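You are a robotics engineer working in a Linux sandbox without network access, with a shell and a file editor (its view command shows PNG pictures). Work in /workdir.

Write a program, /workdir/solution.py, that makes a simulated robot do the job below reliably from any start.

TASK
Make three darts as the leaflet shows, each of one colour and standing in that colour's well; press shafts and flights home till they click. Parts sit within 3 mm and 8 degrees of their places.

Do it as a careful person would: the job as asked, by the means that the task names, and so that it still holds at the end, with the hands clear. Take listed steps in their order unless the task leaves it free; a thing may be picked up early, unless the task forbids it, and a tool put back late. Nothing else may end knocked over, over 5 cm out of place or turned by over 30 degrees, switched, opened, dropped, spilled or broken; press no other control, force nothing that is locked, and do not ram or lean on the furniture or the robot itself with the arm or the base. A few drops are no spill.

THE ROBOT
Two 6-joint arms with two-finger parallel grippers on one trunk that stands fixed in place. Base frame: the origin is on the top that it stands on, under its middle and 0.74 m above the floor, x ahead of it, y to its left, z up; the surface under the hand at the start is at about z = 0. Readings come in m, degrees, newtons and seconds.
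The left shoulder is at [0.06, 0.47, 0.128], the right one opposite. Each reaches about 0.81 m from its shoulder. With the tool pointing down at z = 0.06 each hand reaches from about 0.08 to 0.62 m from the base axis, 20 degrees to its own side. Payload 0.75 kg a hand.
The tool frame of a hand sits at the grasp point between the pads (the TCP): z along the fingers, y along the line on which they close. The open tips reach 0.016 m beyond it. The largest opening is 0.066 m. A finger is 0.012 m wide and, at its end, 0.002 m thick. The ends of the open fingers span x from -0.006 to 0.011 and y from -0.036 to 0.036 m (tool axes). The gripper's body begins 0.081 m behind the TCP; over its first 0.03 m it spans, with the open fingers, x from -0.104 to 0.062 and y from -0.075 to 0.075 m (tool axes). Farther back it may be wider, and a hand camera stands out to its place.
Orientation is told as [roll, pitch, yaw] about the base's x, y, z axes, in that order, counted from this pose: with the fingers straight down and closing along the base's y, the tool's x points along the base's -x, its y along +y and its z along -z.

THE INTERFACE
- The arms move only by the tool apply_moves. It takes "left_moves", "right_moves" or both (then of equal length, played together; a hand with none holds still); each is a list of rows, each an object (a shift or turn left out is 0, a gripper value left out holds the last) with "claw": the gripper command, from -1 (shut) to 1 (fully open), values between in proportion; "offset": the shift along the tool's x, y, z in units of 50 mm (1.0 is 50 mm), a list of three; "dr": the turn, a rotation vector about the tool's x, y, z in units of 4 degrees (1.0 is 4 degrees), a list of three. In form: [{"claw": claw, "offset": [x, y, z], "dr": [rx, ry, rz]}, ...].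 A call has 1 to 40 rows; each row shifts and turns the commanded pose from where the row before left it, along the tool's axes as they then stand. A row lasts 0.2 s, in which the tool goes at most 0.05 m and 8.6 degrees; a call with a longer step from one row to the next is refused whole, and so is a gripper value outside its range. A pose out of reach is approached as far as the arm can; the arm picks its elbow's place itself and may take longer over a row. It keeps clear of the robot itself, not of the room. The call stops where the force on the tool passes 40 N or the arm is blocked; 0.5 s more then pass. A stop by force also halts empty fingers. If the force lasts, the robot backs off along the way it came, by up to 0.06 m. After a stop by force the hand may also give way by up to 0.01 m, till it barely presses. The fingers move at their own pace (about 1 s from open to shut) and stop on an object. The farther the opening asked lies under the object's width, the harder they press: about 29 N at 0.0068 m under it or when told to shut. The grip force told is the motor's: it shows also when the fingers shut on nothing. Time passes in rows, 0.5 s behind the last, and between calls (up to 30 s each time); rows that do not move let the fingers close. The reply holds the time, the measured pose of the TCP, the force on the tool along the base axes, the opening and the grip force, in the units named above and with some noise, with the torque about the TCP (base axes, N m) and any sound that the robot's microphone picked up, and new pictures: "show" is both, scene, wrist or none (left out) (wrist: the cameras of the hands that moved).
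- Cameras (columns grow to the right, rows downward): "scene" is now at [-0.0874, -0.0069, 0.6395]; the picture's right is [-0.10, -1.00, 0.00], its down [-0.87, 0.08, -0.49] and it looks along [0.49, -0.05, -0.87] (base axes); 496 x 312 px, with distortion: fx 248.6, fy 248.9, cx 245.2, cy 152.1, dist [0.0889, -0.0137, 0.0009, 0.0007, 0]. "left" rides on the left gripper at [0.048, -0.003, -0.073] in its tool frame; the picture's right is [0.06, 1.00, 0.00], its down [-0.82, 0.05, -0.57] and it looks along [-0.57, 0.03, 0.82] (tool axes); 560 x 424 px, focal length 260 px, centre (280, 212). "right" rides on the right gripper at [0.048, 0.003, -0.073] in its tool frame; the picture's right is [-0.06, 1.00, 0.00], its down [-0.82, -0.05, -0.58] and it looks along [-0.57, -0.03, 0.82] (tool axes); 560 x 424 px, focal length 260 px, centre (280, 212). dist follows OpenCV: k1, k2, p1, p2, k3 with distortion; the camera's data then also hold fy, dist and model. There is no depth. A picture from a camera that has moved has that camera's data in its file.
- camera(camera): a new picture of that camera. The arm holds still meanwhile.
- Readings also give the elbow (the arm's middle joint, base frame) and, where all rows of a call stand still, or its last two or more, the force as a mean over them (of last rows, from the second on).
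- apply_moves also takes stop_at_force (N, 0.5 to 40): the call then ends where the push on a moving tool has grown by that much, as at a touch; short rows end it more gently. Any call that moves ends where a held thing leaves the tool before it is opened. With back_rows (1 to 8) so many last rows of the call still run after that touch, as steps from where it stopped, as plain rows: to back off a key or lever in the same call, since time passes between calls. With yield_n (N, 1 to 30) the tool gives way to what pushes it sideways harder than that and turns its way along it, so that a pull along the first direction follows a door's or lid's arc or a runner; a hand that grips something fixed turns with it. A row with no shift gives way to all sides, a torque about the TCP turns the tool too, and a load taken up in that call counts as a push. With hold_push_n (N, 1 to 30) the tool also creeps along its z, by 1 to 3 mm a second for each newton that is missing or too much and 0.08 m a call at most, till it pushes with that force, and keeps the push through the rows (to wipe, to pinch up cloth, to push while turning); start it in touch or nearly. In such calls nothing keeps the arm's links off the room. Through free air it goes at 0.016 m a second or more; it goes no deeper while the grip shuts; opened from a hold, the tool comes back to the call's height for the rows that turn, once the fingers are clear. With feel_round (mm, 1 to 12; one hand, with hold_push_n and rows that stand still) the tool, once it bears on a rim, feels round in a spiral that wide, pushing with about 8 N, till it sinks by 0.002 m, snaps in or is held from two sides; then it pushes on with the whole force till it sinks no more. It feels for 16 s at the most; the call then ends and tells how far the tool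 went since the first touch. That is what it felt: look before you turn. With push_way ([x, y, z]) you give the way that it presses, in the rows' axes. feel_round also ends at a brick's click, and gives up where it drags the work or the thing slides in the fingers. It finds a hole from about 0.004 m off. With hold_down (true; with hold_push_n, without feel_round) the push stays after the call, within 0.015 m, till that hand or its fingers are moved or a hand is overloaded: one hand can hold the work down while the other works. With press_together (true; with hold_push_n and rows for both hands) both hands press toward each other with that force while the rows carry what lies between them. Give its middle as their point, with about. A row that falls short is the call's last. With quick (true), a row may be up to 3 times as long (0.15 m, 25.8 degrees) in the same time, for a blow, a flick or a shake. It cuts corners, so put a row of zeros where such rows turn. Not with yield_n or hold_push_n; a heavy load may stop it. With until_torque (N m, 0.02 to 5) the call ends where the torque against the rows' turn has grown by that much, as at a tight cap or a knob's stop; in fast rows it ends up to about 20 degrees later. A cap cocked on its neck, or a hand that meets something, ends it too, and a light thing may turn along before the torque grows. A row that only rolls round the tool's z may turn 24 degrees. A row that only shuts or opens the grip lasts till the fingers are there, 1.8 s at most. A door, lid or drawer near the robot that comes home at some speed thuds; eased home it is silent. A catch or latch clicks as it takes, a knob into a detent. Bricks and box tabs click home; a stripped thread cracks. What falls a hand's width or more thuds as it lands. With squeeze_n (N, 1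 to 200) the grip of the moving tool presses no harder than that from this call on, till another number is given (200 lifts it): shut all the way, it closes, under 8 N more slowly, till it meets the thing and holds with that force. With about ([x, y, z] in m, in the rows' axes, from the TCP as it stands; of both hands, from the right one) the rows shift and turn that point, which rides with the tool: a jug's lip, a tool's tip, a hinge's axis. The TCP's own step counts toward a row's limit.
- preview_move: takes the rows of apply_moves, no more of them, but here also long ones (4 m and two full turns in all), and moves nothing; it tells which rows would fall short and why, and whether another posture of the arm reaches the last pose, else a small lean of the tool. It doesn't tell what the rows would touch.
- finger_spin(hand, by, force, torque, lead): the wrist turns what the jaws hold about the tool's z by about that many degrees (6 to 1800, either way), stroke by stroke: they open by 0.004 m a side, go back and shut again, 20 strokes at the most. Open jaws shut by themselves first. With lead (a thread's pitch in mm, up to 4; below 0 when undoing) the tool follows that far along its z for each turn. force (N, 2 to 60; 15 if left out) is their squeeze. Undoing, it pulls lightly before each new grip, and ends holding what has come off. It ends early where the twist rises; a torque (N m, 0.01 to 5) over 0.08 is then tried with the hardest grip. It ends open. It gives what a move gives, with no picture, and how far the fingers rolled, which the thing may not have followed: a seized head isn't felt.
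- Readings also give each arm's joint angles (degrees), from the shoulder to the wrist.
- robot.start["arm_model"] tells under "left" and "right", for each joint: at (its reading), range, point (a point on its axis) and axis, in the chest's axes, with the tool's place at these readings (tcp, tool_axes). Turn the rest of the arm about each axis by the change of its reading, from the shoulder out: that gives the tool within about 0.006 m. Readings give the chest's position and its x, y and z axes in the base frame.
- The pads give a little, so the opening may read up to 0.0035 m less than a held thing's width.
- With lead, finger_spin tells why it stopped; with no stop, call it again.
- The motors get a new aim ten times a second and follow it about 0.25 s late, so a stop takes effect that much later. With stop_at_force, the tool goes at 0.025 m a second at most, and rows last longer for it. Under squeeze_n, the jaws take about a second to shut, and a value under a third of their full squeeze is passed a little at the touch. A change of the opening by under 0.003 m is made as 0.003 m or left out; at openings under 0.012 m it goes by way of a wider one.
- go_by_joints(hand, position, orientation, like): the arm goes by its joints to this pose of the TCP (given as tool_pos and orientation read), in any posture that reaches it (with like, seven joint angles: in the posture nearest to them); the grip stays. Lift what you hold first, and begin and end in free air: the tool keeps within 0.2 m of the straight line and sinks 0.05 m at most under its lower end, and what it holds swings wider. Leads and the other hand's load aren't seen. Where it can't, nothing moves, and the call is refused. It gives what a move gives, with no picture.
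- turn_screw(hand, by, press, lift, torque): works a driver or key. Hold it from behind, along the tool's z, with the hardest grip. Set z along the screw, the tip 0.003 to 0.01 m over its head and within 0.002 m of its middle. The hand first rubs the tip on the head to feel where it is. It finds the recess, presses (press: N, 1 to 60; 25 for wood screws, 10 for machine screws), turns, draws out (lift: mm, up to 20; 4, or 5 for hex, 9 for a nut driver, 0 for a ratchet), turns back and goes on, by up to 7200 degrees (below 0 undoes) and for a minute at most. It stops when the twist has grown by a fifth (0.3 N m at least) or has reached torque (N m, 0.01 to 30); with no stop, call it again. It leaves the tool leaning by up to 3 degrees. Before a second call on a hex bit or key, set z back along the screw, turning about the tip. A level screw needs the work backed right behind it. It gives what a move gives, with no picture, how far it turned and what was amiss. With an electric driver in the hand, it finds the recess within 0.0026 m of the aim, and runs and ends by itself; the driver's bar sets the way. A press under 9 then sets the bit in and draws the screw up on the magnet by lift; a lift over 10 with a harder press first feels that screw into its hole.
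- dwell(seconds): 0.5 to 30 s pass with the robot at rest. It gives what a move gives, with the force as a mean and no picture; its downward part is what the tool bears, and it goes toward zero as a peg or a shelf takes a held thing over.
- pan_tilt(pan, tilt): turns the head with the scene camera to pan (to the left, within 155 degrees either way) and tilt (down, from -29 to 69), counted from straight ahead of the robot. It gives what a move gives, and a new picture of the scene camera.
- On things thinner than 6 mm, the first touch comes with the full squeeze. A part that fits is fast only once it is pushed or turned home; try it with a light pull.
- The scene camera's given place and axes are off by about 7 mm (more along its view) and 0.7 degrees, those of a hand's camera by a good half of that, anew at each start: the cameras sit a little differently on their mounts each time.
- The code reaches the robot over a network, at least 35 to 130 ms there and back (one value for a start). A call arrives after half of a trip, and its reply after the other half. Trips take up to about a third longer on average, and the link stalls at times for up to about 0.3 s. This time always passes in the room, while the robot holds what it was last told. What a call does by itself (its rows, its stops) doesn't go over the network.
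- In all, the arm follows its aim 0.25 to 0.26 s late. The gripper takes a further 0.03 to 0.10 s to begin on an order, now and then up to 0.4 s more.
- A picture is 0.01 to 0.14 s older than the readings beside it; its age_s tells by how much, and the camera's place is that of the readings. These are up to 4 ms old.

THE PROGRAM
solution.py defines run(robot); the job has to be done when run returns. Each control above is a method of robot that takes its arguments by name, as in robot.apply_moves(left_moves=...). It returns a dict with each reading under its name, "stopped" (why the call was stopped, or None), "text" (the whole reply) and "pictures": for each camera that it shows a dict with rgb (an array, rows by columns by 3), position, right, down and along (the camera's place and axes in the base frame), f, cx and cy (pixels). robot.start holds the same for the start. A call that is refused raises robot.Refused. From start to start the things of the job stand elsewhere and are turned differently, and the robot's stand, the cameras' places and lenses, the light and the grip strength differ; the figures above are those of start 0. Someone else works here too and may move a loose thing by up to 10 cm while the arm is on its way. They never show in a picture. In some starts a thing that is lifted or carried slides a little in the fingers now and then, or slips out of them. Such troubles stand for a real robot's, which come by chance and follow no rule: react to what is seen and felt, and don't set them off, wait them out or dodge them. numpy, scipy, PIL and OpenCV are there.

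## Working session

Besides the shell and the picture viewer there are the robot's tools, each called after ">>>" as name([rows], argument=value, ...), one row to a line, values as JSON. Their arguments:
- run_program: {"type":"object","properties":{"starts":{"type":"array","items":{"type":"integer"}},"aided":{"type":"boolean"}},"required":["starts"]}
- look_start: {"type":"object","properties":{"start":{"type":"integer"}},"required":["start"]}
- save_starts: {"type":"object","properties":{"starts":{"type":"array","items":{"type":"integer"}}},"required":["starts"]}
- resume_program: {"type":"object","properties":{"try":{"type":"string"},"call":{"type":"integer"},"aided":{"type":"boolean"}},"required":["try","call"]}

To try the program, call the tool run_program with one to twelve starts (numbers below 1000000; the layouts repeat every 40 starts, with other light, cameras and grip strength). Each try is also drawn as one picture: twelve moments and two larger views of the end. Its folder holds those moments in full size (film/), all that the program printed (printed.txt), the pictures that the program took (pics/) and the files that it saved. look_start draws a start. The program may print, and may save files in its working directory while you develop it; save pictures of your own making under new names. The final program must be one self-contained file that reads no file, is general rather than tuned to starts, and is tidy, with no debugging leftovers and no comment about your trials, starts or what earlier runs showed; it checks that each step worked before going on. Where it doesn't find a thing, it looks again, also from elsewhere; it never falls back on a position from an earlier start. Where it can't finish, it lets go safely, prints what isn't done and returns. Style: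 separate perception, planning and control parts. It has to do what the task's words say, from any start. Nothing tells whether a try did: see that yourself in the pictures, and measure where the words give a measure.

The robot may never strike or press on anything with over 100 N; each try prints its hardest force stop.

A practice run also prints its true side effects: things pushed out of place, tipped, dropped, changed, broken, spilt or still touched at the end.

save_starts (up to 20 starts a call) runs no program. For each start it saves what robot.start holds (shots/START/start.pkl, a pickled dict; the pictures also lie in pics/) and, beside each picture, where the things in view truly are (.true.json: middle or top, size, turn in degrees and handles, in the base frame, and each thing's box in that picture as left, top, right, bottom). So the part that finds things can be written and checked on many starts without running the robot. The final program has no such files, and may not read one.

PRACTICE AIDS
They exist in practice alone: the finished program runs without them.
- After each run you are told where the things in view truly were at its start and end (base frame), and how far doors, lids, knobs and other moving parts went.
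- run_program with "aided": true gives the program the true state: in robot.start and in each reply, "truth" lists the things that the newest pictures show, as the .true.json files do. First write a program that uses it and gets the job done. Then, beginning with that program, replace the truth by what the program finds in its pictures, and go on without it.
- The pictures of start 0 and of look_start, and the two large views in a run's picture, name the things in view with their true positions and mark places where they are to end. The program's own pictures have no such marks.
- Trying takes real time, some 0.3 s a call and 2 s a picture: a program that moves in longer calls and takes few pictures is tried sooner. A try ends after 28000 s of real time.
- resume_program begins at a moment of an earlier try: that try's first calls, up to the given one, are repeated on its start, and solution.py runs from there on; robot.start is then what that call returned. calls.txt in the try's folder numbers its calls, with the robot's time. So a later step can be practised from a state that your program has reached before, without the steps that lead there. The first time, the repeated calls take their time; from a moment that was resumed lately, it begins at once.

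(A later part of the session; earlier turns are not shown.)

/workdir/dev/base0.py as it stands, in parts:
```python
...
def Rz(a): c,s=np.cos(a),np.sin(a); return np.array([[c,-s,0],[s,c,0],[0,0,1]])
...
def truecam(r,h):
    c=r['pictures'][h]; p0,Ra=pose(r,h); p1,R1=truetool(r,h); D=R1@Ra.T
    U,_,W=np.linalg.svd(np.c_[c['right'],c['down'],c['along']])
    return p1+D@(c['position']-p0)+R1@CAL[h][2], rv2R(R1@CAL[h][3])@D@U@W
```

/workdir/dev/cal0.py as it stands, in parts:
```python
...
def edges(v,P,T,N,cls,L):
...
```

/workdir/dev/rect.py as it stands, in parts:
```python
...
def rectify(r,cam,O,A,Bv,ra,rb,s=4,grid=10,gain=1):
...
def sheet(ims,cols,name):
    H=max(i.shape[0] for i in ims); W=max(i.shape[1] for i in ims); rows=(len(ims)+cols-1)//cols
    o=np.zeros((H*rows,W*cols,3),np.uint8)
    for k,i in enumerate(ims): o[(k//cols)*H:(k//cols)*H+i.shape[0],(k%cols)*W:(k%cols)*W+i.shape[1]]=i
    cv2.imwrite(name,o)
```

```bash
cd /workdir; cat > tmp/show.py <<'E'
import sys; sys.path.insert(0,'/workdir/dev')
from rect import *
log={r['tag']:r for r in pickle.load(open('runs/010_start1/log.pkl','rb'))}
print(list(log))
sheet([log[t]['pictures']['right']['rgb'][:,:,::-1] for t in ('flight0','flight1','flight2','flight4','nose0','nose1','nose2','well','well2')],3,'tmp/a.png')
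for t in log['flight0']['truth']+log['nose0']['truth']+log['well']['truth']+log['rack']['truth']: print({k:v for k,v in t.items() if k!='box'})
E
python tmp/show.py
```

```text
['grip0', 'grip1', 'grip2', 'grip3', 'grip4', 'grip5', 'grip6', 'grip7', 'grip8', 'grip9', 'flight0', 'flight1', 'flight2', 'flight4', 'nose0', 'nose1', 'nose2', 'well', 'well2', 'rack', 'rack2']
{'name': 'dart stand', 'centre': [0.279, -0.038, 0.016], 'size': [0.23, 0.08, 0.032], 'yaw': -89.0, 'tilt': 0, 'foot_top_z': [0.0, 0.032]}
{'name': 'red dart nose', 'centre': [0.157, -0.13, 0.014], 'size': [0.018, 0.018, 0.028], 'yaw': -27.0, 'tilt': 0, 'foot_top_z': [0.0, 0.028]}
{'name': 'brass collar', 'centre': [0.166, -0.017, 0.006], 'size': [0.015, 0.014, 0.011], 'yaw': -60.0, 'tilt': 0, 'foot_top_z': [0.0, 0.011]}
{'name': 'blue dart nose', 'centre': [0.299, 0.401, 0.014], 'size': [0.018, 0.018, 0.028], 'yaw': 172.0, 'tilt': 0, 'foot_top_z': [0.0, 0.028]}
{'name': 'brass collar', 'centre': [0.371, -0.143, 0.006], 'size': [0.015, 0.014, 0.011], 'yaw': 67.0, 'tilt': 0, 'foot_top_z': [0.0, 0.011]}
{'name': 'green dart nose', 'centre': [0.339, 0.192, 0.023], 'size': [0.018, 0.018, 0.028], 'yaw': -129.0, 'tilt': 0, 'foot_top_z': [0.009, 0.037]}
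{'name': 'brass collar', 'centre': [0.196, -0.135, 0.006], 'size': [0.015, 0.014, 0.011], 'yaw': -59.0, 'tilt': 0, 'foot_top_z': [0.0, 0.011]}
{'name': 'red dart shaft', 'centre': [0.38, 0.173, 0.071], 'size': [0.006, 0.006, 0.12], 'yaw': -90.0, 'tilt': 0, 'foot_top_z': [0.011, 0.131]}
{'name': 'red dart flight', 'centre': [0.462, -0.36, 0.023], 'size': [0.034, 0.029, 0.052], 'yaw': -8.0, 'tilt': 84, 'foot_top_z': [0.005, 0.04]}
{'name': 'blue dart shaft', 'centre': [0.38, 0.303, 0.071], 'size': [0.006, 0.006, 0.12], 'yaw': -90.0, 'tilt': 0, 'foot_top_z': [0.011, 0.131]}
{'name': 'blue dart flight', 'centre': [0.178, -0.204, 0.023], 'size': [0.034, 0.029, 0.052], 'yaw': 4.0, 'tilt': 84, 'foot_top_z': [0.005, 0.04]}
{'name': 'green dart shaft', 'centre': [0.38, 0.238, 0.071], 'size': [0.006, 0.006, 0.12], 'yaw': -90.0, 'tilt': 0, 'foot_top_z': [0.011, 0.131]}
{'name': 'green dart flight', 'centre': [0.172, -0.385, 0.023], 'size': [0.034, 0.029, 0.052], 'yaw': 173.0, 'tilt': 84, 'foot_top_z': [0.005, 0.04]}
{'name': 'flight board', 'centre': [0.32, -0.293, 0.011], 'size': [0.22, 0.3, 0.021], 'yaw': -90.0, 'tilt': 0, 'foot_top_z': [0.0, 0.021]}
{'name': 'shaft board', 'centre': [0.32, 0.238, 0.017], 'size': [0.22, 0.3, 0.033], 'yaw': -90.0, 'tilt': 0, 'foot_top_z': [0.0, 0.033]}
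{'name': 'dart leaflet', 'centre': [0.566, -0.028, 0.133], 'size': [0.42, 0.193, 0.265], 'yaw': -90.0, 'tilt': 0, 'foot_top_z': [0.0, 0.265]}
{'name': 'dart stand', 'centre': [0.279, -0.038, 0.016], 'size': [0.23, 0.08, 0.032], 'yaw': -89.0, 'tilt': 0, 'foot_top_z': [0.0, 0.032]}
{'name': 'red dart nose', 'centre': [0.157, -0.13, 0.014], 'size': [0.018, 0.018, 0.028], 'yaw': -27.0, 'tilt': 0, 'foot_top_z': [0.0, 0.028]}
{'name': 'brass collar', 'centre': [0.166, -0.017, 0.006], 'size': [0.015, 0.014, 0.011], 'yaw': -60.0, 'tilt': 0, 'foot_top_z': [0.0, 0.011]}
{'name': 'blue dart nose', 'centre': [0.299, 0.401, 0.014], 'size': [0.018, 0.018, 0.028], 'yaw': 172.0, 'tilt': 0, 'foot_top_z': [0.0, 0.028]}
{'name': 'brass collar', 'centre': [0.371, -0.143, 0.006], 'size': [0.015, 0.014, 0.011], 'yaw': 67.0, 'tilt': 0, 'foot_top_z': [0.0, 0.011]}
{'name': 'green dart nose', 'centre': [0.339, 0.192, 0.023], 'size': [0.018, 0.018, 0.028], 'yaw': -129.0, 'tilt': 0, 'foot_top_z': [0.009, 0.037]}
{'name': 'brass collar', 'centre': [0.196, -0.135, 0.006], 'size': [0.015, 0.014, 0.011], 'yaw': -59.0, 'tilt': 0, 'foot_top_z': [0.0, 0.011]}
{'name': 'red dart shaft', 'centre': [0.38, 0.173, 0.071], 'size': [0.006, 0.006, 0.12], 'yaw': -90.0, 'tilt': 0, 'foot_top_z': [0.011, 0.131]}
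{'name': 'red dart flight', 'centre': [0.462, -0.36, 0.023], 'size': [0.034, 0.029, 0.052], 'yaw': -8.0, 'tilt': 84, 'foot_top_z': [0.005, 0.04]}
{'name': 'blue dart shaft', 'centre': [0.38, 0.303, 0.071], 'size': [0.006, 0.006, 0.12], 'yaw': -90.0, 'tilt': 0, 'foot_top_z': [0.011, 0.131]}
{'name': 'blue dart flight', 'centre': [0.178, -0.204, 0.023], 'size': [0.034, 0.029, 0.052], 'yaw': 4.0, 'tilt': 84, 'foot_top_z': [0.005, 0.04]}
{'name': 'green dart shaft', 'centre': [0.38, 0.238, 0.071], 'size': [0.006, 0.006, 0.12], 'yaw': -90.0, 'tilt': 0, 'foot_top_z': [0.011, 0.131]}
{'name': 'green dart flight', 'centre': [0.172, -0.385, 0.023], 'size': [0.034, 0.029, 0.052], 'yaw': 173.0, 'tilt': 84, 'foot_top_z': [0.005, 0.04]}
{'name': 'flight board', 'centre': [0.32, -0.293, 0.011], 'size': [0.22, 0.3, 0.021], 'yaw': -90.0, 'tilt': 0, 'foot_top_z': [0.0, 0.021]}
{'name': 'shaft board', 'centre': [0.32, 0.238, 0.017], 'size': [0.22, 0.3, 0.033], 'yaw': -90.0, 'tilt': 0, 'foot_top_z': [0.0, 0.033]}
{'name': 'dart leaflet', 'centre': [0.566, -0.028, 0.133], 'size': [0.42, 0.193, 0.265], 'yaw': -90.0, 'tilt': 0, 'foot_top_z': [0.0, 0.265]}
{'name': 'dart stand', 'centre': [0.279, -0.038, 0.016], 'size': [0.23, 0.08, 0.032], 'yaw': -89.0, 'tilt': 0, 'foot_top_z': [0.0, 0.032]}
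{'name': 'red dart nose', 'centre': [0.157, -0.13, 0.014], 'size': [0.018, 0.018, 0.028], 'yaw': -27.0, 'tilt': 0, 'foot_top_z': [0.0, 0.028]}
{'name': 'brass collar', 'centre': [0.166, -0.017, 0.006], 'size': [0.015, 0.014, 0.011], 'yaw': -60.0, 'tilt': 0, 'foot_top_z': [0.0, 0.011]}
{'name': 'blue dart nose', 'centre': [0.299, 0.401, 0.014], 'size': [0.018, 0.018, 0.028], 'yaw': 172.0, 'tilt': 0, 'foot_top_z': [0.0, 0.028]}
{'name': 'brass collar', 'centre': [0.371, -0.143, 0.006], 'size': [0.015, 0.014, 0.011], 'yaw': 67.0, 'tilt': 0, 'foot_top_z': [0.0, 0.011]}
{'name': 'green dart nose', 'centre': [0.339, 0.192, 0.023], 'size': [0.018, 0.018, 0.028], 'yaw': -129.0, 'tilt': 0, 'foot_top_z': [0.009, 0.037]}
{'name': 'brass collar', 'centre': [0.196, -0.135, 0.006], 'size': [0.015, 0.014, 0.011], 'yaw': -59.0, 'tilt': 0, 'foot_top_z': [0.0, 0.011]}
{'name': 'red dart shaft', 'centre': [0.38, 0.173, 0.071], 'size': [0.006, 0.006, 0.12], 'yaw': -90.0, 'tilt': 0, 'foot_top_z': [0.011, 0.131]}
{'name': 'red dart flight', 'centre': [0.462, -0.36, 0.023], 'size': [0.034, 0.029, 0.052], 'yaw': -8.0, 'tilt': 84, 'foot_top_z': [0.005, 0.04]}
{'name': 'blue dart shaft', 'centre': [0.38, 0.303, 0.071], 'size': [0.006, 0.006, 0.12], 'yaw': -90.0, 'tilt': 0, 'foot_top_z': [0.011, 0.131]}
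{'name': 'blue dart flight', 'centre': [0.178, -0.204, 0.023], 'size': [0.034, 0.029, 0.052], 'yaw': 4.0, 'tilt': 84, 'foot_top_z': [0.005, 0.04]}
{'name': 'green dart shaft', 'centre': [0.38, 0.238, 0.071], 'size': [0.006, 0.006, 0.12], 'yaw': -90.0, 'tilt': 0, 'foot_top_z': [0.011, 0.131]}
{'name': 'green dart flight', 'centre': [0.172, -0.385, 0.023], 'size': [0.034, 0.029, 0.052], 'yaw': 173.0, 'tilt': 84, 'foot_top_z': [0.005, 0.04]}
{'name': 'flight board', 'centre': [0.32, -0.293, 0.011], 'size': [0.22, 0.3, 0.021], 'yaw': -90.0, 'tilt': 0, 'foot_top_z': [0.0, 0.021]}
{'name': 'shaft board', 'centre': [0.32, 0.238, 0.017], 'size': [0.22, 0.3, 0.033], 'yaw': -90.0, 'tilt': 0, 'foot_top_z': [0.0, 0.033]}
{'name': 'dart leaflet', 'centre': [0.566, -0.028, 0.133], 'size': [0.42, 0.193, 0.265], 'yaw': -90.0, 'tilt': 0, 'foot_top_z': [0.0, 0.265]}
{'name': 'dart stand', 'centre': [0.279, -0.038, 0.016], 'size': [0.23, 0.08, 0.032], 'yaw': -89.0, 'tilt': 0, 'foot_top_z': [0.0, 0.032]}
{'name': 'red dart nose', 'centre': [0.157, -0.13, 0.014], 'size': [0.018, 0.018, 0.028], 'yaw': -27.0, 'tilt': 0, 'foot_top_z': [0.0, 0.028]}
{'name': 'brass collar', 'centre': [0.166, -0.017, 0.006], 'size': [0.015, 0.014, 0.011], 'yaw': -60.0, 'tilt': 0, 'foot_top_z': [0.0, 0.011]}
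{'name': 'blue dart nose', 'centre': [0.299, 0.401, 0.014], 'size': [0.018, 0.018, 0.028], 'yaw': 172.0, 'tilt': 0, 'foot_top_z': [0.0, 0.028]}
{'name': 'brass collar', 'centre': [0.371, -0.143, 0.006], 'size': [0.015, 0.014, 0.011], 'yaw': 67.0, 'tilt': 0, 'foot_top_z': [0.0, 0.011]}
{'name': 'green dart nose', 'centre': [0.339, 0.192, 0.023], 'size': [0.018, 0.018, 0.028], 'yaw': -129.0, 'tilt': 0, 'foot_top_z': [0.009, 0.037]}
{'name': 'brass collar', 'centre': [0.196, -0.135, 0.006], 'size': [0.015, 0.014, 0.011], 'yaw': -59.0, 'tilt': 0, 'foot_top_z': [0.0, 0.011]}
{'name': 'red dart shaft', 'centre': [0.38, 0.173, 0.071], 'size': [0.006, 0.006, 0.12], 'yaw': -90.0, 'tilt': 0, 'foot_top_z': [0.011, 0.131]}
{'name': 'red dart flight', 'centre': [0.462, -0.36, 0.023], 'size': [0.034, 0.029, 0.052], 'yaw': -8.0, 'tilt': 84, 'foot_top_z': [0.005, 0.04]}
{'name': 'blue dart shaft', 'centre': [0.38, 0.303, 0.071], 'size': [0.006, 0.006, 0.12], 'yaw': -90.0, 'tilt': 0, 'foot_top_z': [0.011, 0.131]}
{'name': 'blue dart flight', 'centre': [0.178, -0.204, 0.023], 'size': [0.034, 0.029, 0.052], 'yaw': 4.0, 'tilt': 84, 'foot_top_z': [0.005, 0.04]}
{'name': 'green dart shaft', 'centre': [0.38, 0.238, 0.071], 'size': [0.006, 0.006, 0.12], 'yaw': -90.0, 'tilt': 0, 'foot_top_z': [0.011, 0.131]}
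{'name': 'green dart flight', 'centre': [0.172, -0.385, 0.023], 'size': [0.034, 0.029, 0.052], 'yaw': 173.0, 'tilt': 84, 'foot_top_z': [0.005, 0.04]}
{'name': 'shaft board', 'centre': [0.32, 0.238, 0.017], 'size': [0.22, 0.3, 0.033], 'yaw': -90.0, 'tilt': 0, 'foot_top_z': [0.0, 0.033]}
{'name': 'flight board', 'centre': [0.32, -0.293, 0.011], 'size': [0.22, 0.3, 0.021], 'yaw': -90.0, 'tilt': 0, 'foot_top_z': [0.0, 0.021]}
{'name': 'dart leaflet', 'centre': [0.566, -0.028, 0.133], 'size': [0.42, 0.193, 0.265], 'yaw': -90.0, 'tilt': 0, 'foot_top_z': [0.0, 0.265]}
```

View /workdir/tmp/a.png

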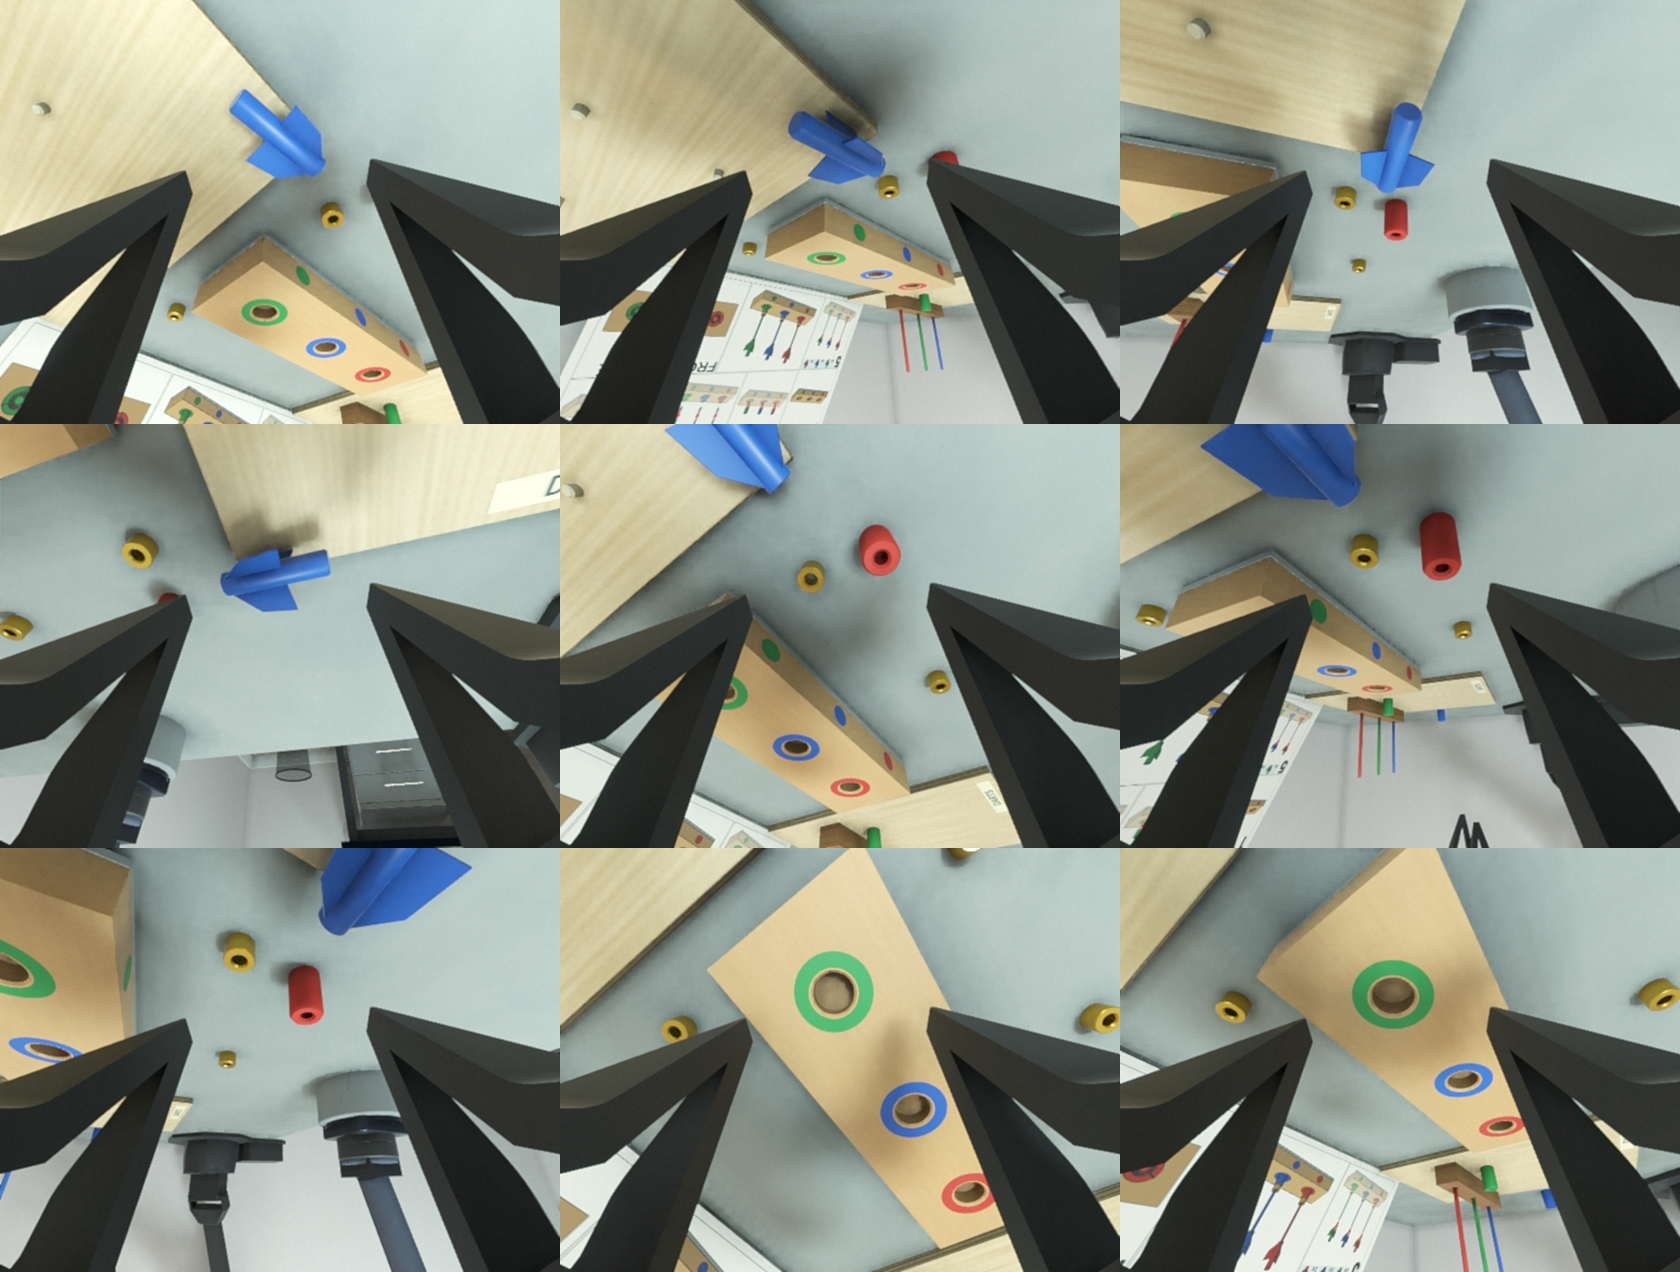

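```bash
cd /workdir; cat > tmp/show.py <<'E'
import sys; sys.path.insert(0,'/workdir/dev')
from rect import *
log={r['tag']:r for r in pickle.load(open('runs/010_start1/log.pkl','rb'))}
X,Y,Z=np.eye(3)
ims=[]
W=np.array([.2803,-.113,.032])
for t in ('well','well2'):
    ims.append(rectify(log[t],'right',W,X,-Y,(-22,22),(-22,22),12,5))
    p,R=truecam(log[t],'right'); print(t,(p-W)*1000)
N=np.array([.157,-.130,.028])
for t in ('nose0','nose1'):
    ims.append(rectify(log[t],'right',N,X,-Y,(-22,22),(-22,22),12,5))
    p,R=truecam(log[t],'right'); print(t,(p-N)*1000)
N=np.array([.196,-.135,.011])
for t in ('nose0','nose2'):
    ims.append(rectify(log[t],'right',N,X,-Y,(-22,22),(-22,22),12,5))
sheet(ims,3,'tmp/a.png')
E
python tmp/show.py
```

```text
well [-13.894  -13.4324 118.5218]
well2 [-38.4031 -56.2028  94.3093]
nose0 [ -6.5138 -42.4442 115.3054]
nose1 [-17.5592 -94.6601  76.0517]
```

View /workdir/tmp/a.png

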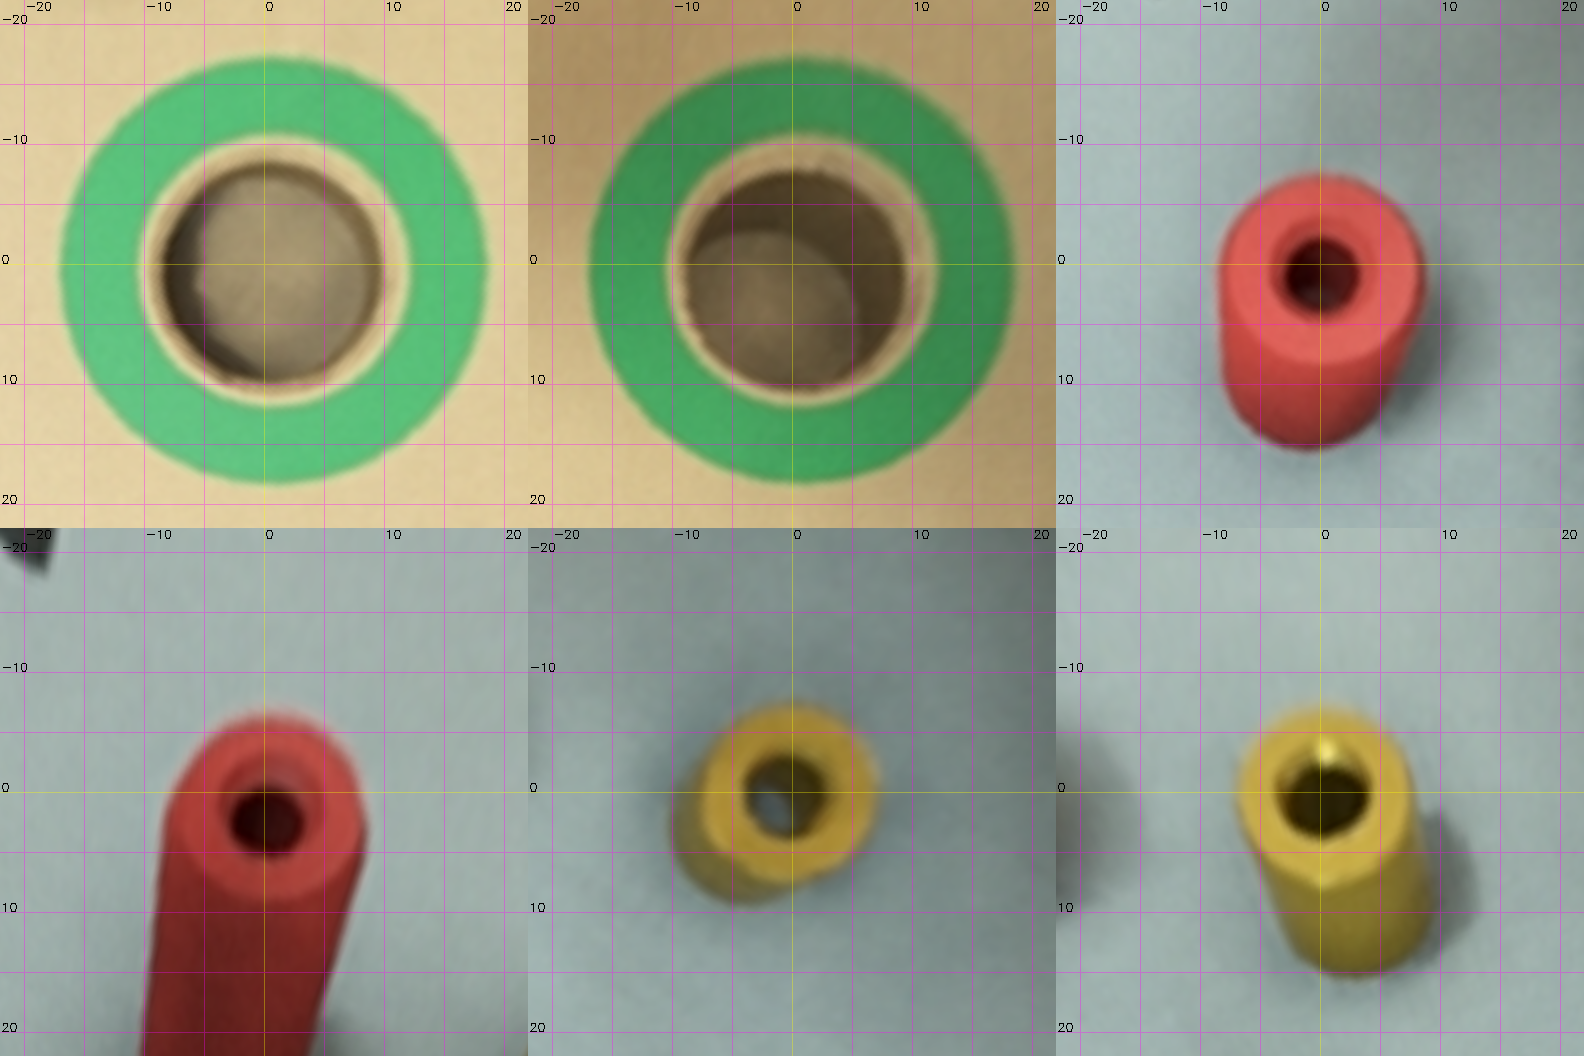

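```bash
cd /workdir; cat > tmp/show.py <<'E'
import sys; sys.path.insert(0,'/workdir/dev')
from rect import *
log={r['tag']:r for r in pickle.load(open('runs/010_start1/log.pkl','rb'))}
X,Y,Z=np.eye(3)
ims=[]
yaw=np.radians(4);t=np.radians(84)
a=Rz(yaw)@np.array([0,-np.sin(t),np.cos(t)]); s=Rz(yaw)@X; u=np.cross(a,s); 
if u[2]<0:u=-u
print(a,s,u)
C=np.array([.178,-.204,.023])-u*.0049
for t in ('flight0','flight1','flight2','flight4'):
    p,R=truecam(log[t],'right'); v=(p-C); print(t,v@np.c_[a,s,u]*1000)
    v=v-a*(v@a); v/=np.linalg.norm(v); w=np.cross(v,a)
    ims.append(rectify(log[t],'right',C,a,-w,(-35,35),(-25,25),11,5))
for t in ('flight0','flight1'):
    ims.append(rectify(log[t],'right',C,a,-u,(-35,35),(-25,25),11,5))
sheet(ims,2,'tmp/a.png')
E
python tmp/show.py
```

```text
[ 0.0694 -0.9921  0.1045] [0.9976 0.0698 0.    ] [-0.0073  0.1043  0.9945]
flight0 [ 41.9082 -31.8066 125.1135]
flight1 [ 71.6518 -63.9716  87.4239]
flight2 [94.0893 18.4202 92.8386]
flight4 [ 34.2402  63.2463 114.0034]
```

View /workdir/tmp/a.png

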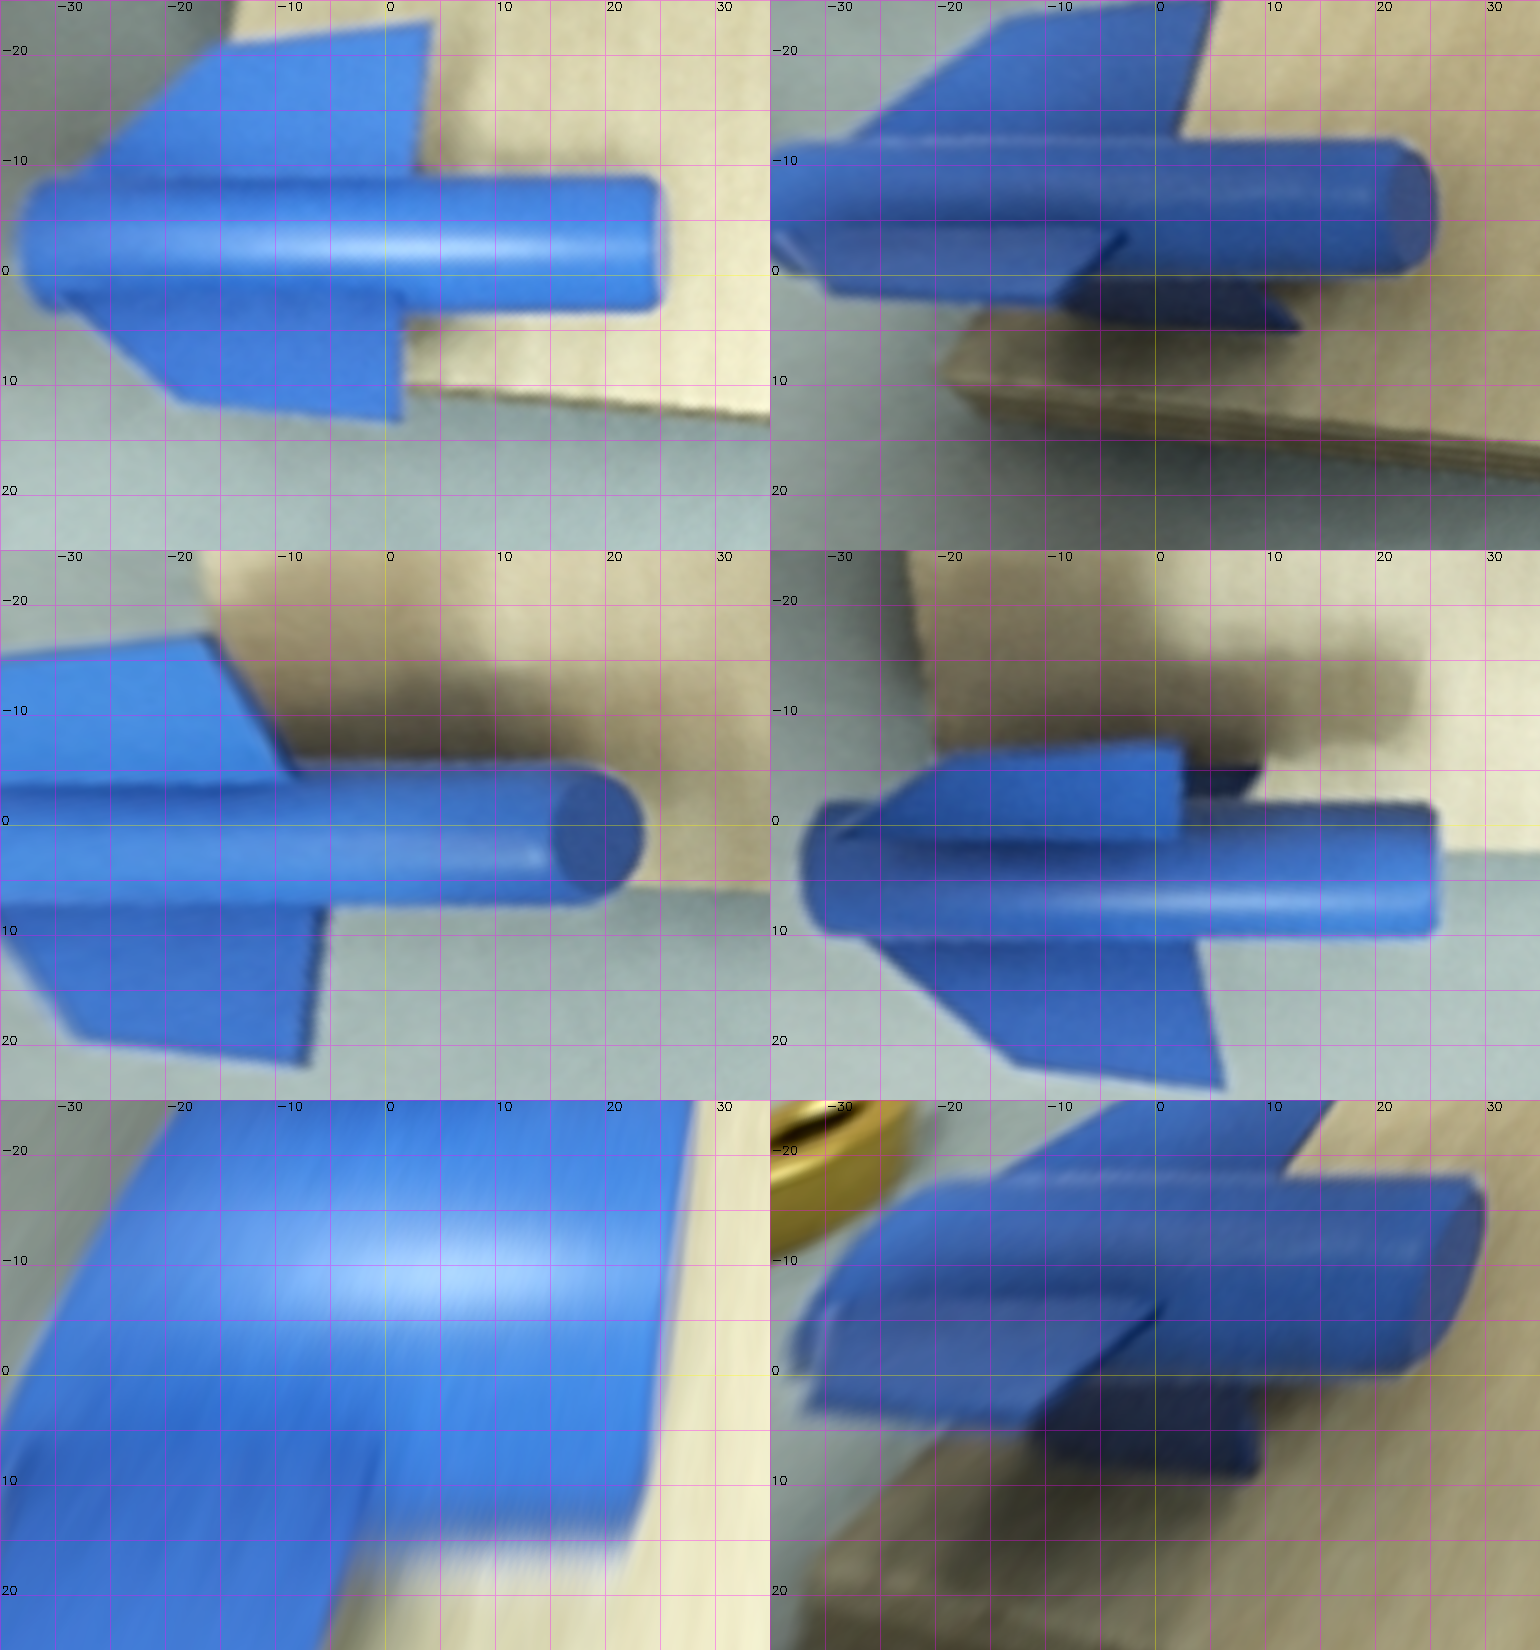

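```bash
mkdir -p /workdir/src; cd /workdir; cat > src/00_head.py <<'E'
"""Assembles three darts in their stand with a two-armed robot.

The robot first photographs the table with both hand cameras. From these
pictures it finds the furniture and the parts, and works out how far its arms
truly are from their readings. It then follows the leaflet: noses, shafts,
collars, flights. One hand carries a part while the other watches it from the
side, and every step is checked before the next begins.

Lengths are in metres, angles in radians, poses are 4 x 4 matrices in the base
frame. A part's frame sits at its lower end with z along its axis.
"""
import copy
import itertools
from dataclasses import dataclass, field

import cv2
import numpy as np
from scipy.spatial import ConvexHull

MM = 1e-3
DEG = np.pi / 180
X, Y, Z = np.eye(3)
HANDS = ('left', 'right')
COLOURS = ('red', 'blue', 'green')


class Setback(Exception):
    """A step did not work and has to be looked at again."""


E
cat > src/10_geometry.py <<'E'
# =============================================================================
# Geometry
# =============================================================================

def shift(vector):
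    pose = np.eye(4)
    pose[:3, 3] = vector
    return pose


def turn(vector):
    pose = np.eye(4)
    pose[:3, :3] = cv2.Rodrigues(np.asarray(vector, float))[0]
    return pose


def invert(pose):
    back = np.eye(4)
    back[:3, :3] = pose[:3, :3].T
    back[:3, 3] = -pose[:3, 3] @ pose[:3, :3]
    return back


def carry(pose, points):
    return np.asarray(points) @ pose[:3, :3].T + pose[:3, 3]


def unit(vectors):
    return vectors / (np.linalg.norm(vectors, axis=-1, keepdims=True) + 1e-12)


def angle_between(a, b):
    return np.arccos(np.clip(unit(a) @ unit(b), -1, 1))


def wrap(angle, period=2 * np.pi):
    return (angle + period / 2) % period - period / 2


def nudge(twist):
    """The pose made of a shift (first three values) and a rotation vector."""
    return shift(twist[:3]) @ turn(twist[3:])


def twist_of(pose):
    """The inverse of nudge, for turns under half a circle."""
    r = pose[:3, :3]
    axis = np.array([r[2, 1] - r[1, 2], r[0, 2] - r[2, 0], r[1, 0] - r[0, 1]]) / 2
    angle = np.arctan2(np.linalg.norm(axis), (np.trace(r) - 1) / 2)
    return np.r_[pose[:3, 3], unit(axis) * angle]


def twist_map(pose):
    """Converts a small twist in the axes of pose into one about the base origin."""
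    axes = pose[:3, :3]
    return np.block([[axes, np.cross(pose[:3, 3], axes.T).T], [np.zeros((3, 3)), axes]])


def flat_pose(x, y, yaw):
    return shift([x, y, 0]) @ turn(Z * yaw)


def yaw_of(vector):
    return np.arctan2(vector[1], vector[0])


def box(xs, ys, zs):
    """Corners of a box whose bounds are given in millimetres."""
    return np.array(list(itertools.product(xs, ys, zs))) * MM


def circle(radius, height, sides=24):
    angles = np.arange(sides) * 2 * np.pi / sides
    return np.c_[radius * np.cos(angles), radius * np.sin(angles), np.full(sides, height)]


def cylinder(radius, bottom, top, sides=24):
    return np.vstack([circle(radius, bottom, sides), circle(radius, top, sides)])


class Solid:
    """A union of convex pieces, each given by its corners."""

    def __init__(self, *pieces, spacing=4 * MM):
        self.pieces = list(pieces)
        planes, points = zip(*(self._describe(corners, spacing) for corners in pieces))
        self.planes = np.vstack(planes)
        self.starts = np.cumsum([0] + [len(p) for p in planes[:-1]])
        self.points = np.vstack(points)
        corners = np.vstack(pieces)
        self.centre = (corners.min(0) + corners.max(0)) / 2
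        self.radius = np.linalg.norm(corners - self.centre, axis=1).max()

    @staticmethod
    def _describe(corners, spacing):
        """The bounding planes of a piece and points along its edges."""
        hull = ConvexHull(corners)
        planes, face = np.unique(hull.equations.round(7) + 0.0, axis=0, return_inverse=True)
        face = face.ravel()
        points = []
        for i, k in zip(*np.nonzero(face[:, None] < face[hull.neighbors])):
            a, b = corners[np.delete(hull.simplices[i], k)]
            points.append(np.linspace(a, b, 2 + int(np.linalg.norm(b - a) / spacing)))
        points = np.vstack(points)
        _, kept = np.unique(np.round(points / spacing * 1.5), axis=0, return_index=True)
        return planes, np.vstack([points[kept], corners[:0 if len(corners) > 24 else None]])

    def at(self, pose):
        moved = copy.copy(self)
        moved.pieces = [carry(pose, corners) for corners in self.pieces]
        moved.planes = self.planes @ invert(pose)
        moved.points = carry(pose, self.points)
        moved.centre = carry(pose, self.centre)
        return moved

    def distance(self, points):
        """A lower bound of each point's distance, negative inside."""
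        heights = self.planes[:, :3] @ points.T + self.planes[:, 3:]
        return np.maximum.reduceat(heights, self.starts).min(0)

    def gap(self, other, enough):
        """The room between two solids, reckoned up to `enough`."""
        if np.linalg.norm(self.centre - other.centre) > self.radius + other.radius + enough:
            return enough
        for a, b in ((self, other), (other, self)):
            near = ((a.points - b.centre) ** 2).sum(1) < (b.radius + enough) ** 2
            if near.any():
                enough = min(enough, b.distance(a.points[near]).min())
        return enough

    def blocks(self, eye, points, margin=0.0, upto=1.0):
        """Which lines of sight meet the solid, followed `upto` times as far as their points."""
        rays = points - eye
        towards = self.centre - eye
        hit = towards @ towards - (unit(rays) @ towards) ** 2 < (self.radius + margin) ** 2
        if hit.any():
            slopes = self.planes[:, :3] @ rays[hit].T + 1e-12
            crossings = (margin - self.planes @ np.r_[eye, 1])[:, None] / slopes
            enter = np.maximum.reduceat(np.where(slopes < 0, crossings, 0), self.starts)
            leave = np.minimum.reduceat(np.where(slopes > 0, crossings, upto), self.starts)
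            hit[hit] = (np.maximum(enter, 0) < np.minimum(leave, upto)).any(0)
        return hit


E
cat > src/20_arm.py <<'E'
# =============================================================================
# The robot's arms
# =============================================================================

UPPER_ARM, FOREARM, HAND_LENGTH = np.hypot(0.3, 0.05955), 0.3, 0.1997
ELBOW_CRANK = np.arctan2(0.05955, 0.3)
JOINT_LOW = np.array([-150, -95, 24, -150, 14, -168]) * DEG
JOINT_HIGH = np.array([150, 64, 170, 150, 119, 168]) * DEG
FULL_OPENING = 66 * MM
TIP = 16.3 * MM                     # how far the fingertips reach beyond the TCP
CAMERA_PLACE = np.array([48, 0, -73]) * MM

# How far an arm may be from its readings: six joint zeros, the place of its
# foot, and the shift and turn of its camera on the mount.
ARM_ERROR_SPREAD = np.r_[np.array([1.5, 1, 1, 4, 4, 4]) * DEG, [5 * MM] * 3,
                         [4 * MM] * 3, [0.35 * DEG] * 3]


def finger_solid(side):
    """A finger with its gripping face in the plane y = 0."""
    sections = [box((-5, 7), (0, 2), (16.3,)), box((-11, 11), (0, 10), (0,)),
                box((-22, 16), (0, 21), (-20,)), box((-30, 25), (0, 29), (-43,)),
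                box((-20, 15), (0, 29), (-70,))]
    return Solid(np.vstack(sections) * [1, side, 1])


FINGERS = {side: finger_solid(side) for side in (-1, 1)}
GRIPPER_BODY = Solid(box((-30, 20), (-75, 75), (-97, -70)),        # rail
                     box((-42, 25), (-37, 37), (-225, -97)),       # motor and wrist
                     box((-125, -42), (-25, 25), (-137, -92)),     # bracket
                     spacing=8 * MM)
CAMERA_BODY = Solid(box((20, 62), (-13, 13), (-95, -70)), spacing=8 * MM)
LINK = Solid(cylinder(0.04, -0.02, 0.32, sides=8), spacing=15 * MM)


def gripper_solids(tool, opening):
    fingers = [FINGERS[side].at(tool @ shift(Y * side * opening / 2)) for side in FINGERS]
    return fingers + [GRIPPER_BODY.at(tool), CAMERA_BODY.at(tool)]


def tool_turn(heading, tilt, roll=0.0):
    """Fingers tilted from straight down towards a heading; unrolled, the camera is below."""
    return turn(Z * heading) @ turn(Y * (np.pi - tilt)) @ turn(Z * roll)


class Arm:
    """Kinematics of one arm, both as its motors tell them and as they truly are."""

    def __init__(self, hand):
        self.hand = hand
        self.side = 1 if hand == 'left' else -1
        self.shoulder = np.array([0.06, 0.47 * self.side, 0.128])
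        self.error = np.zeros(len(ARM_ERROR_SPREAD))

    def joint_frames(self, joints):
        """The nominal frame after each joint, and the tool's."""
        frames, frame = [], shift(self.shoulder)
        reaches = (0 * Z, 0 * Z, np.array([0.05955, 0, 0.3]), 0 * Z, FOREARM * Z, 0 * Z)
        for angle, axis, reach in zip(joints, (Z, Y, Y, Z, Y, Z), reaches):
            link = turn(axis * angle)
            link[:3, 3] = reach
            frame = frame @ link
            frames.append(frame)
        return frames + [frame @ shift(Z * HAND_LENGTH)]

    def nominal_pose(self, joints):
        return self.joint_frames(joints)[-1]

    def nominal_joints(self, tool):
        """Elbow-up joint angles for a nominal tool pose, or None out of reach."""
        wrist = tool[:3, 3] - tool[:3, 2] * HAND_LENGTH - self.shoulder
        cosine = (wrist @ wrist - UPPER_ARM ** 2 - FOREARM ** 2) / (2 * UPPER_ARM * FOREARM)
        if abs(cosine) > 1:
            return None
        bend = np.arccos(cosine)
        waist = yaw_of(wrist)
        lean = (np.arctan2(np.hypot(*wrist[:2]), wrist[2])
                - np.arctan2(FOREARM * np.sin(bend), UPPER_ARM + FOREARM * cosine))
        rest = (turn(Z * waist) @ turn(Y * (lean + bend)))[:3, :3].T @ tool[:3, :3]
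        return np.array([waist, lean - ELBOW_CRANK, bend + ELBOW_CRANK, yaw_of(rest[:, 2]),
                         np.arccos(np.clip(rest[2, 2], -1, 1)),
                         np.arctan2(rest[2, 1], -rest[2, 0])])

    def pose(self, joints, error=None):
        """Where the tool truly is at these joint readings."""
        error = self.error if error is None else error
        return shift(error[6:9]) @ self.nominal_pose(joints + error[:6])

    def joints_for(self, tool):
        """The joint readings that truly give a tool pose, or None where there are none."""
        joints = self.nominal_joints(shift(-self.error[6:9]) @ tool)
        if joints is None:
            return None
        joints -= self.error[:6]
        return joints if (joints > JOINT_LOW).all() and (joints < JOINT_HIGH).all() else None

    def camera_pose(self, joints, reported, error=None):
        """Where the hand camera truly is, given its reported pose."""
        error = self.error if error is None else error
        mount = invert(self.nominal_pose(joints)) @ reported
        return self.pose(joints, error) @ mount @ nudge(error[9:])

    def torques(self, joints, force, point):
        """The joint torques with which the arm exerts a force at a point."""
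        frames = self.joint_frames(joints + self.error[:6])
        point = point - self.error[6:9]
        return np.array([frame[:3, column] @ np.cross(point - frame[:3, 3], force)
                         for frame, column in zip(frames, (2, 1, 1, 2, 1, 2))])

    def solids(self, joints, opening):
        """The fingers, the gripper's body, its camera and the forearm."""
        frames = self.joint_frames(joints + self.error[:6])
        foot = shift(self.error[6:9])
        return gripper_solids(foot @ frames[-1], opening) + [LINK.at(foot @ frames[3])]

    def read_joints(self, reply):
        """The joint readings of a reply, refined by the finer reading of the tool's pose."""
        roll, pitch, yaw = np.array(reply[self.hand + '_orientation']) * DEG
        tool = (shift(reply[self.hand + '_tool_pos']) @ turn(Z * yaw) @ turn(Y * pitch)
                @ turn(X * roll) @ turn(Y * np.pi))
        signs = np.array([-self.side, 1, 1, -self.side, 1, -self.side])
        coarse = np.delete(reply[self.hand + '_joint angles'], 2) * signs * DEG
        fine = self.nominal_joints(tool)
        return fine if fine is not None and np.abs(fine - coarse).max() < DEG else coarse


E
cat > dev/build.sh <<'E'
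#!/bin/bash
# builds dev/lib.py from the sources; with an argument also solution.py (optionally with an extra tail file)
cd /workdir; cat src/*.py > dev/lib.py
if [ "$1" = "sol" ]; then cat dev/lib.py $2 > solution.py; fi
E
chmod +x dev/build.sh; dev/build.sh; cat > tmp/t.py <<'E'
import sys; sys.path.insert(0,'/workdir/dev')
from lib import *
import pickle,time
log=pickle.load(open('runs/010_start1/log.pkl','rb'))
for r in log[:21:4]:
  for h in HANDS:
    a=Arm(h); q=a.read_joints(r)
    signs = np.array([-a.side, 1, 1, -a.side, 1, -a.side])
    print(h,(np.degrees(q)-np.delete(r[h+'_joint angles'],2)*signs).round(2),((a.pose(q)[:3,3]-r[h+'_tool_pos'])*1000).round(2))
t=time.time()
for i in range(200): a.pose(q)
print((time.time()-t)/200); t=time.time()
for i in range(200): a.joints_for(a.pose(q))
print((time.time()-t)/200); t=time.time()
for i in range(200): S=a.solids(q,.03)
print((time.time()-t)/200,[(len(s.points),len(s.planes)) for s in S])
print(r['text']); print({k:v for k,v in r['pictures']['left'].items() if k!='rgb'})
E
python tmp/t.py
```

```text
left [-0.   -0.03  0.02  0.05  0.03 -0.02] [-0. -0.  0.]
right [ 0.02  0.    0.08 -0.06 -0.07  0.13] [-0.  0.  0.]
left [ 0.   -0.02 -0.08 -0.02  0.08 -0.03] [0. 0. 0.]
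right [ 0.06 -0.03  0.04 -0.02 -0.15  0.04] [-0. -0. -0.]
left [-0.04 -0.07  0.11  0.01 -0.14  0.02] [ 0. -0. -0.]
right [-0.02 -0.02 -0.03  0.15  0.09 -0.06] [ 0. -0.  0.]
left [ 0.06 -0.04  0.01 -0.04  0.    0.05] [-0.  0.  0.]
right [-0.01  0.04  0.04  0.09 -0.09  0.02] [0. 0. 0.]
left [-0.02 -0.04  0.03 -0.05 -0.01 -0.03] [ 0.  0. -0.]
right [-0.03 -0.03 -0.03  0.05  0.06 -0.02] [0. 0. 0.]
left [-0.02 -0.09  0.01 -0.1  -0.06 -0.09] [ 0. -0.  0.]
right [ 0.03 -0.03  0.06  0.03 -0.    0.04] [-0.  0.  0.]
6.915807723999023e-05
0.0001256406307220459
0.00016902446746826173 [(215, 12), (215, 12), (372, 18), (60, 6), (240, 10)]
clock: 68.0
left_tool_pos: [0.3355, 0.3112, 0.1738]
left_orientation: [2.3, -38.5, -65.9]
left_contact_force: [4.6, -1.6, 0.6]
left_ft_torque: [0.11, -0.05, 0.0]
left_opening: 0.0659
left_grip_force: 0.1
left_joint angles: [12.6, -22.6, 0.0, 131.7, 37.9, 50.5, -72.0]
left_elbow: [0.001, 0.483, 0.428]
right_tool_pos: [0.2592, -0.3048, 0.1997]
right_orientation: [-4.6, 1.7, 49.3]
right_contact_force: [2.2, 3.1, 0.1]
right_ft_torque: [0.07, -0.07, 0.02]
right_opening: 0.0659
right_grip_force: 0.1
right_joint angles: [43.3, -17.9, 0.0, 114.2, -4.8, 84.9, -5.6]
right_elbow: [0.0339, -0.494, 0.432]
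left joints allow a turn about the tool's z of: [100.0, -240.0]
chest position: [0.0002, 0.0, 0.128]
chest axes: [[1.0, 0.0, 0.0], [0.0, 1.0, 0.0], [0.0, 0.0, 1.0]]
head pan, tilt: [1.6, 61.7]
{'position': array([0.2972, 0.3847, 0.2008]), 'right': array([ 0.8818,  0.4716, -0.0062]), 'down': array([ 0.1383, -0.2459,  0.9594]), 'along': array([ 0.4509, -0.8469, -0.282 ]), 'f': 259.6, 'cx': 280.0, 'cy': 212.0, 'age_s': 0.029}
```

```bash
cd /workdir; cat > tmp/show.py <<'E'
import sys; sys.path.insert(0,'/workdir/dev')
from rect import *
log=pickle.load(open('runs/006_start1/log.pkl','rb'))
L2_={r['tag']:r for r in pickle.load(open('runs/010_start1/log.pkl','rb'))}
X,Y,Z=np.eye(3)
def best(P,h,n=2,prefer=None):
    sc=[]
    for r in log:
        if r['h']!=h: continue
        p,R=truecam(r,h); d=(P-p)@R; uv=d[:,:2]/d[:,2:]*259.6
        vis=(d[:,2]>0)&(abs(uv[:,0])<275)&(uv[:,1]>-208)&(uv[:,1]<(-40 if prefer is None else 200))
        sc.append((vis.mean()-.5*np.linalg.norm(P.mean(0)-p),r))
    sc.sort(key=lambda s:-s[0]); return [s[1] for s in sc[:n]]
ims=[]
C=np.array([.32,-.293,.021]);P=C+np.array([[x,y,0] for x in(-.1,0,.1) for y in(-.13,0,.13)])
for r in best(P,'right',2): ims.append(rectify(r,'right',C,-Y,-X,(-160,160),(-120,120),2.4,20)); print(truecam(r,'right')[0])
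C=np.array([.32,.238,.033]);P=C+np.array([[x,y,0] for x in(.04,.08) for y in(-.1,0,.1)])
for r in best(P,'left',2): ims.append(rectify(r,'left',C,-Y,-X,(-160,160),(-120,120),2.4,20)); print(truecam(r,'left')[0])
ims.append(cv2.resize(L2_['rack']['pictures']['left']['rgb'][:,:,::-1],None,fx=1.35,fy=1.35))
ims.append(rectify(L2_['rack'],'left',C,-Y,-X,(-160,160),(-120,120),2.4,20))
sheet(ims,2,'tmp/a.png')
E
python tmp/show.py
```

```text
[ 0.2335 -0.3032  0.2661]
[ 0.2447 -0.2043  0.2244]
[0.319  0.2923 0.277 ]
[0.282  0.3261 0.2318]
```

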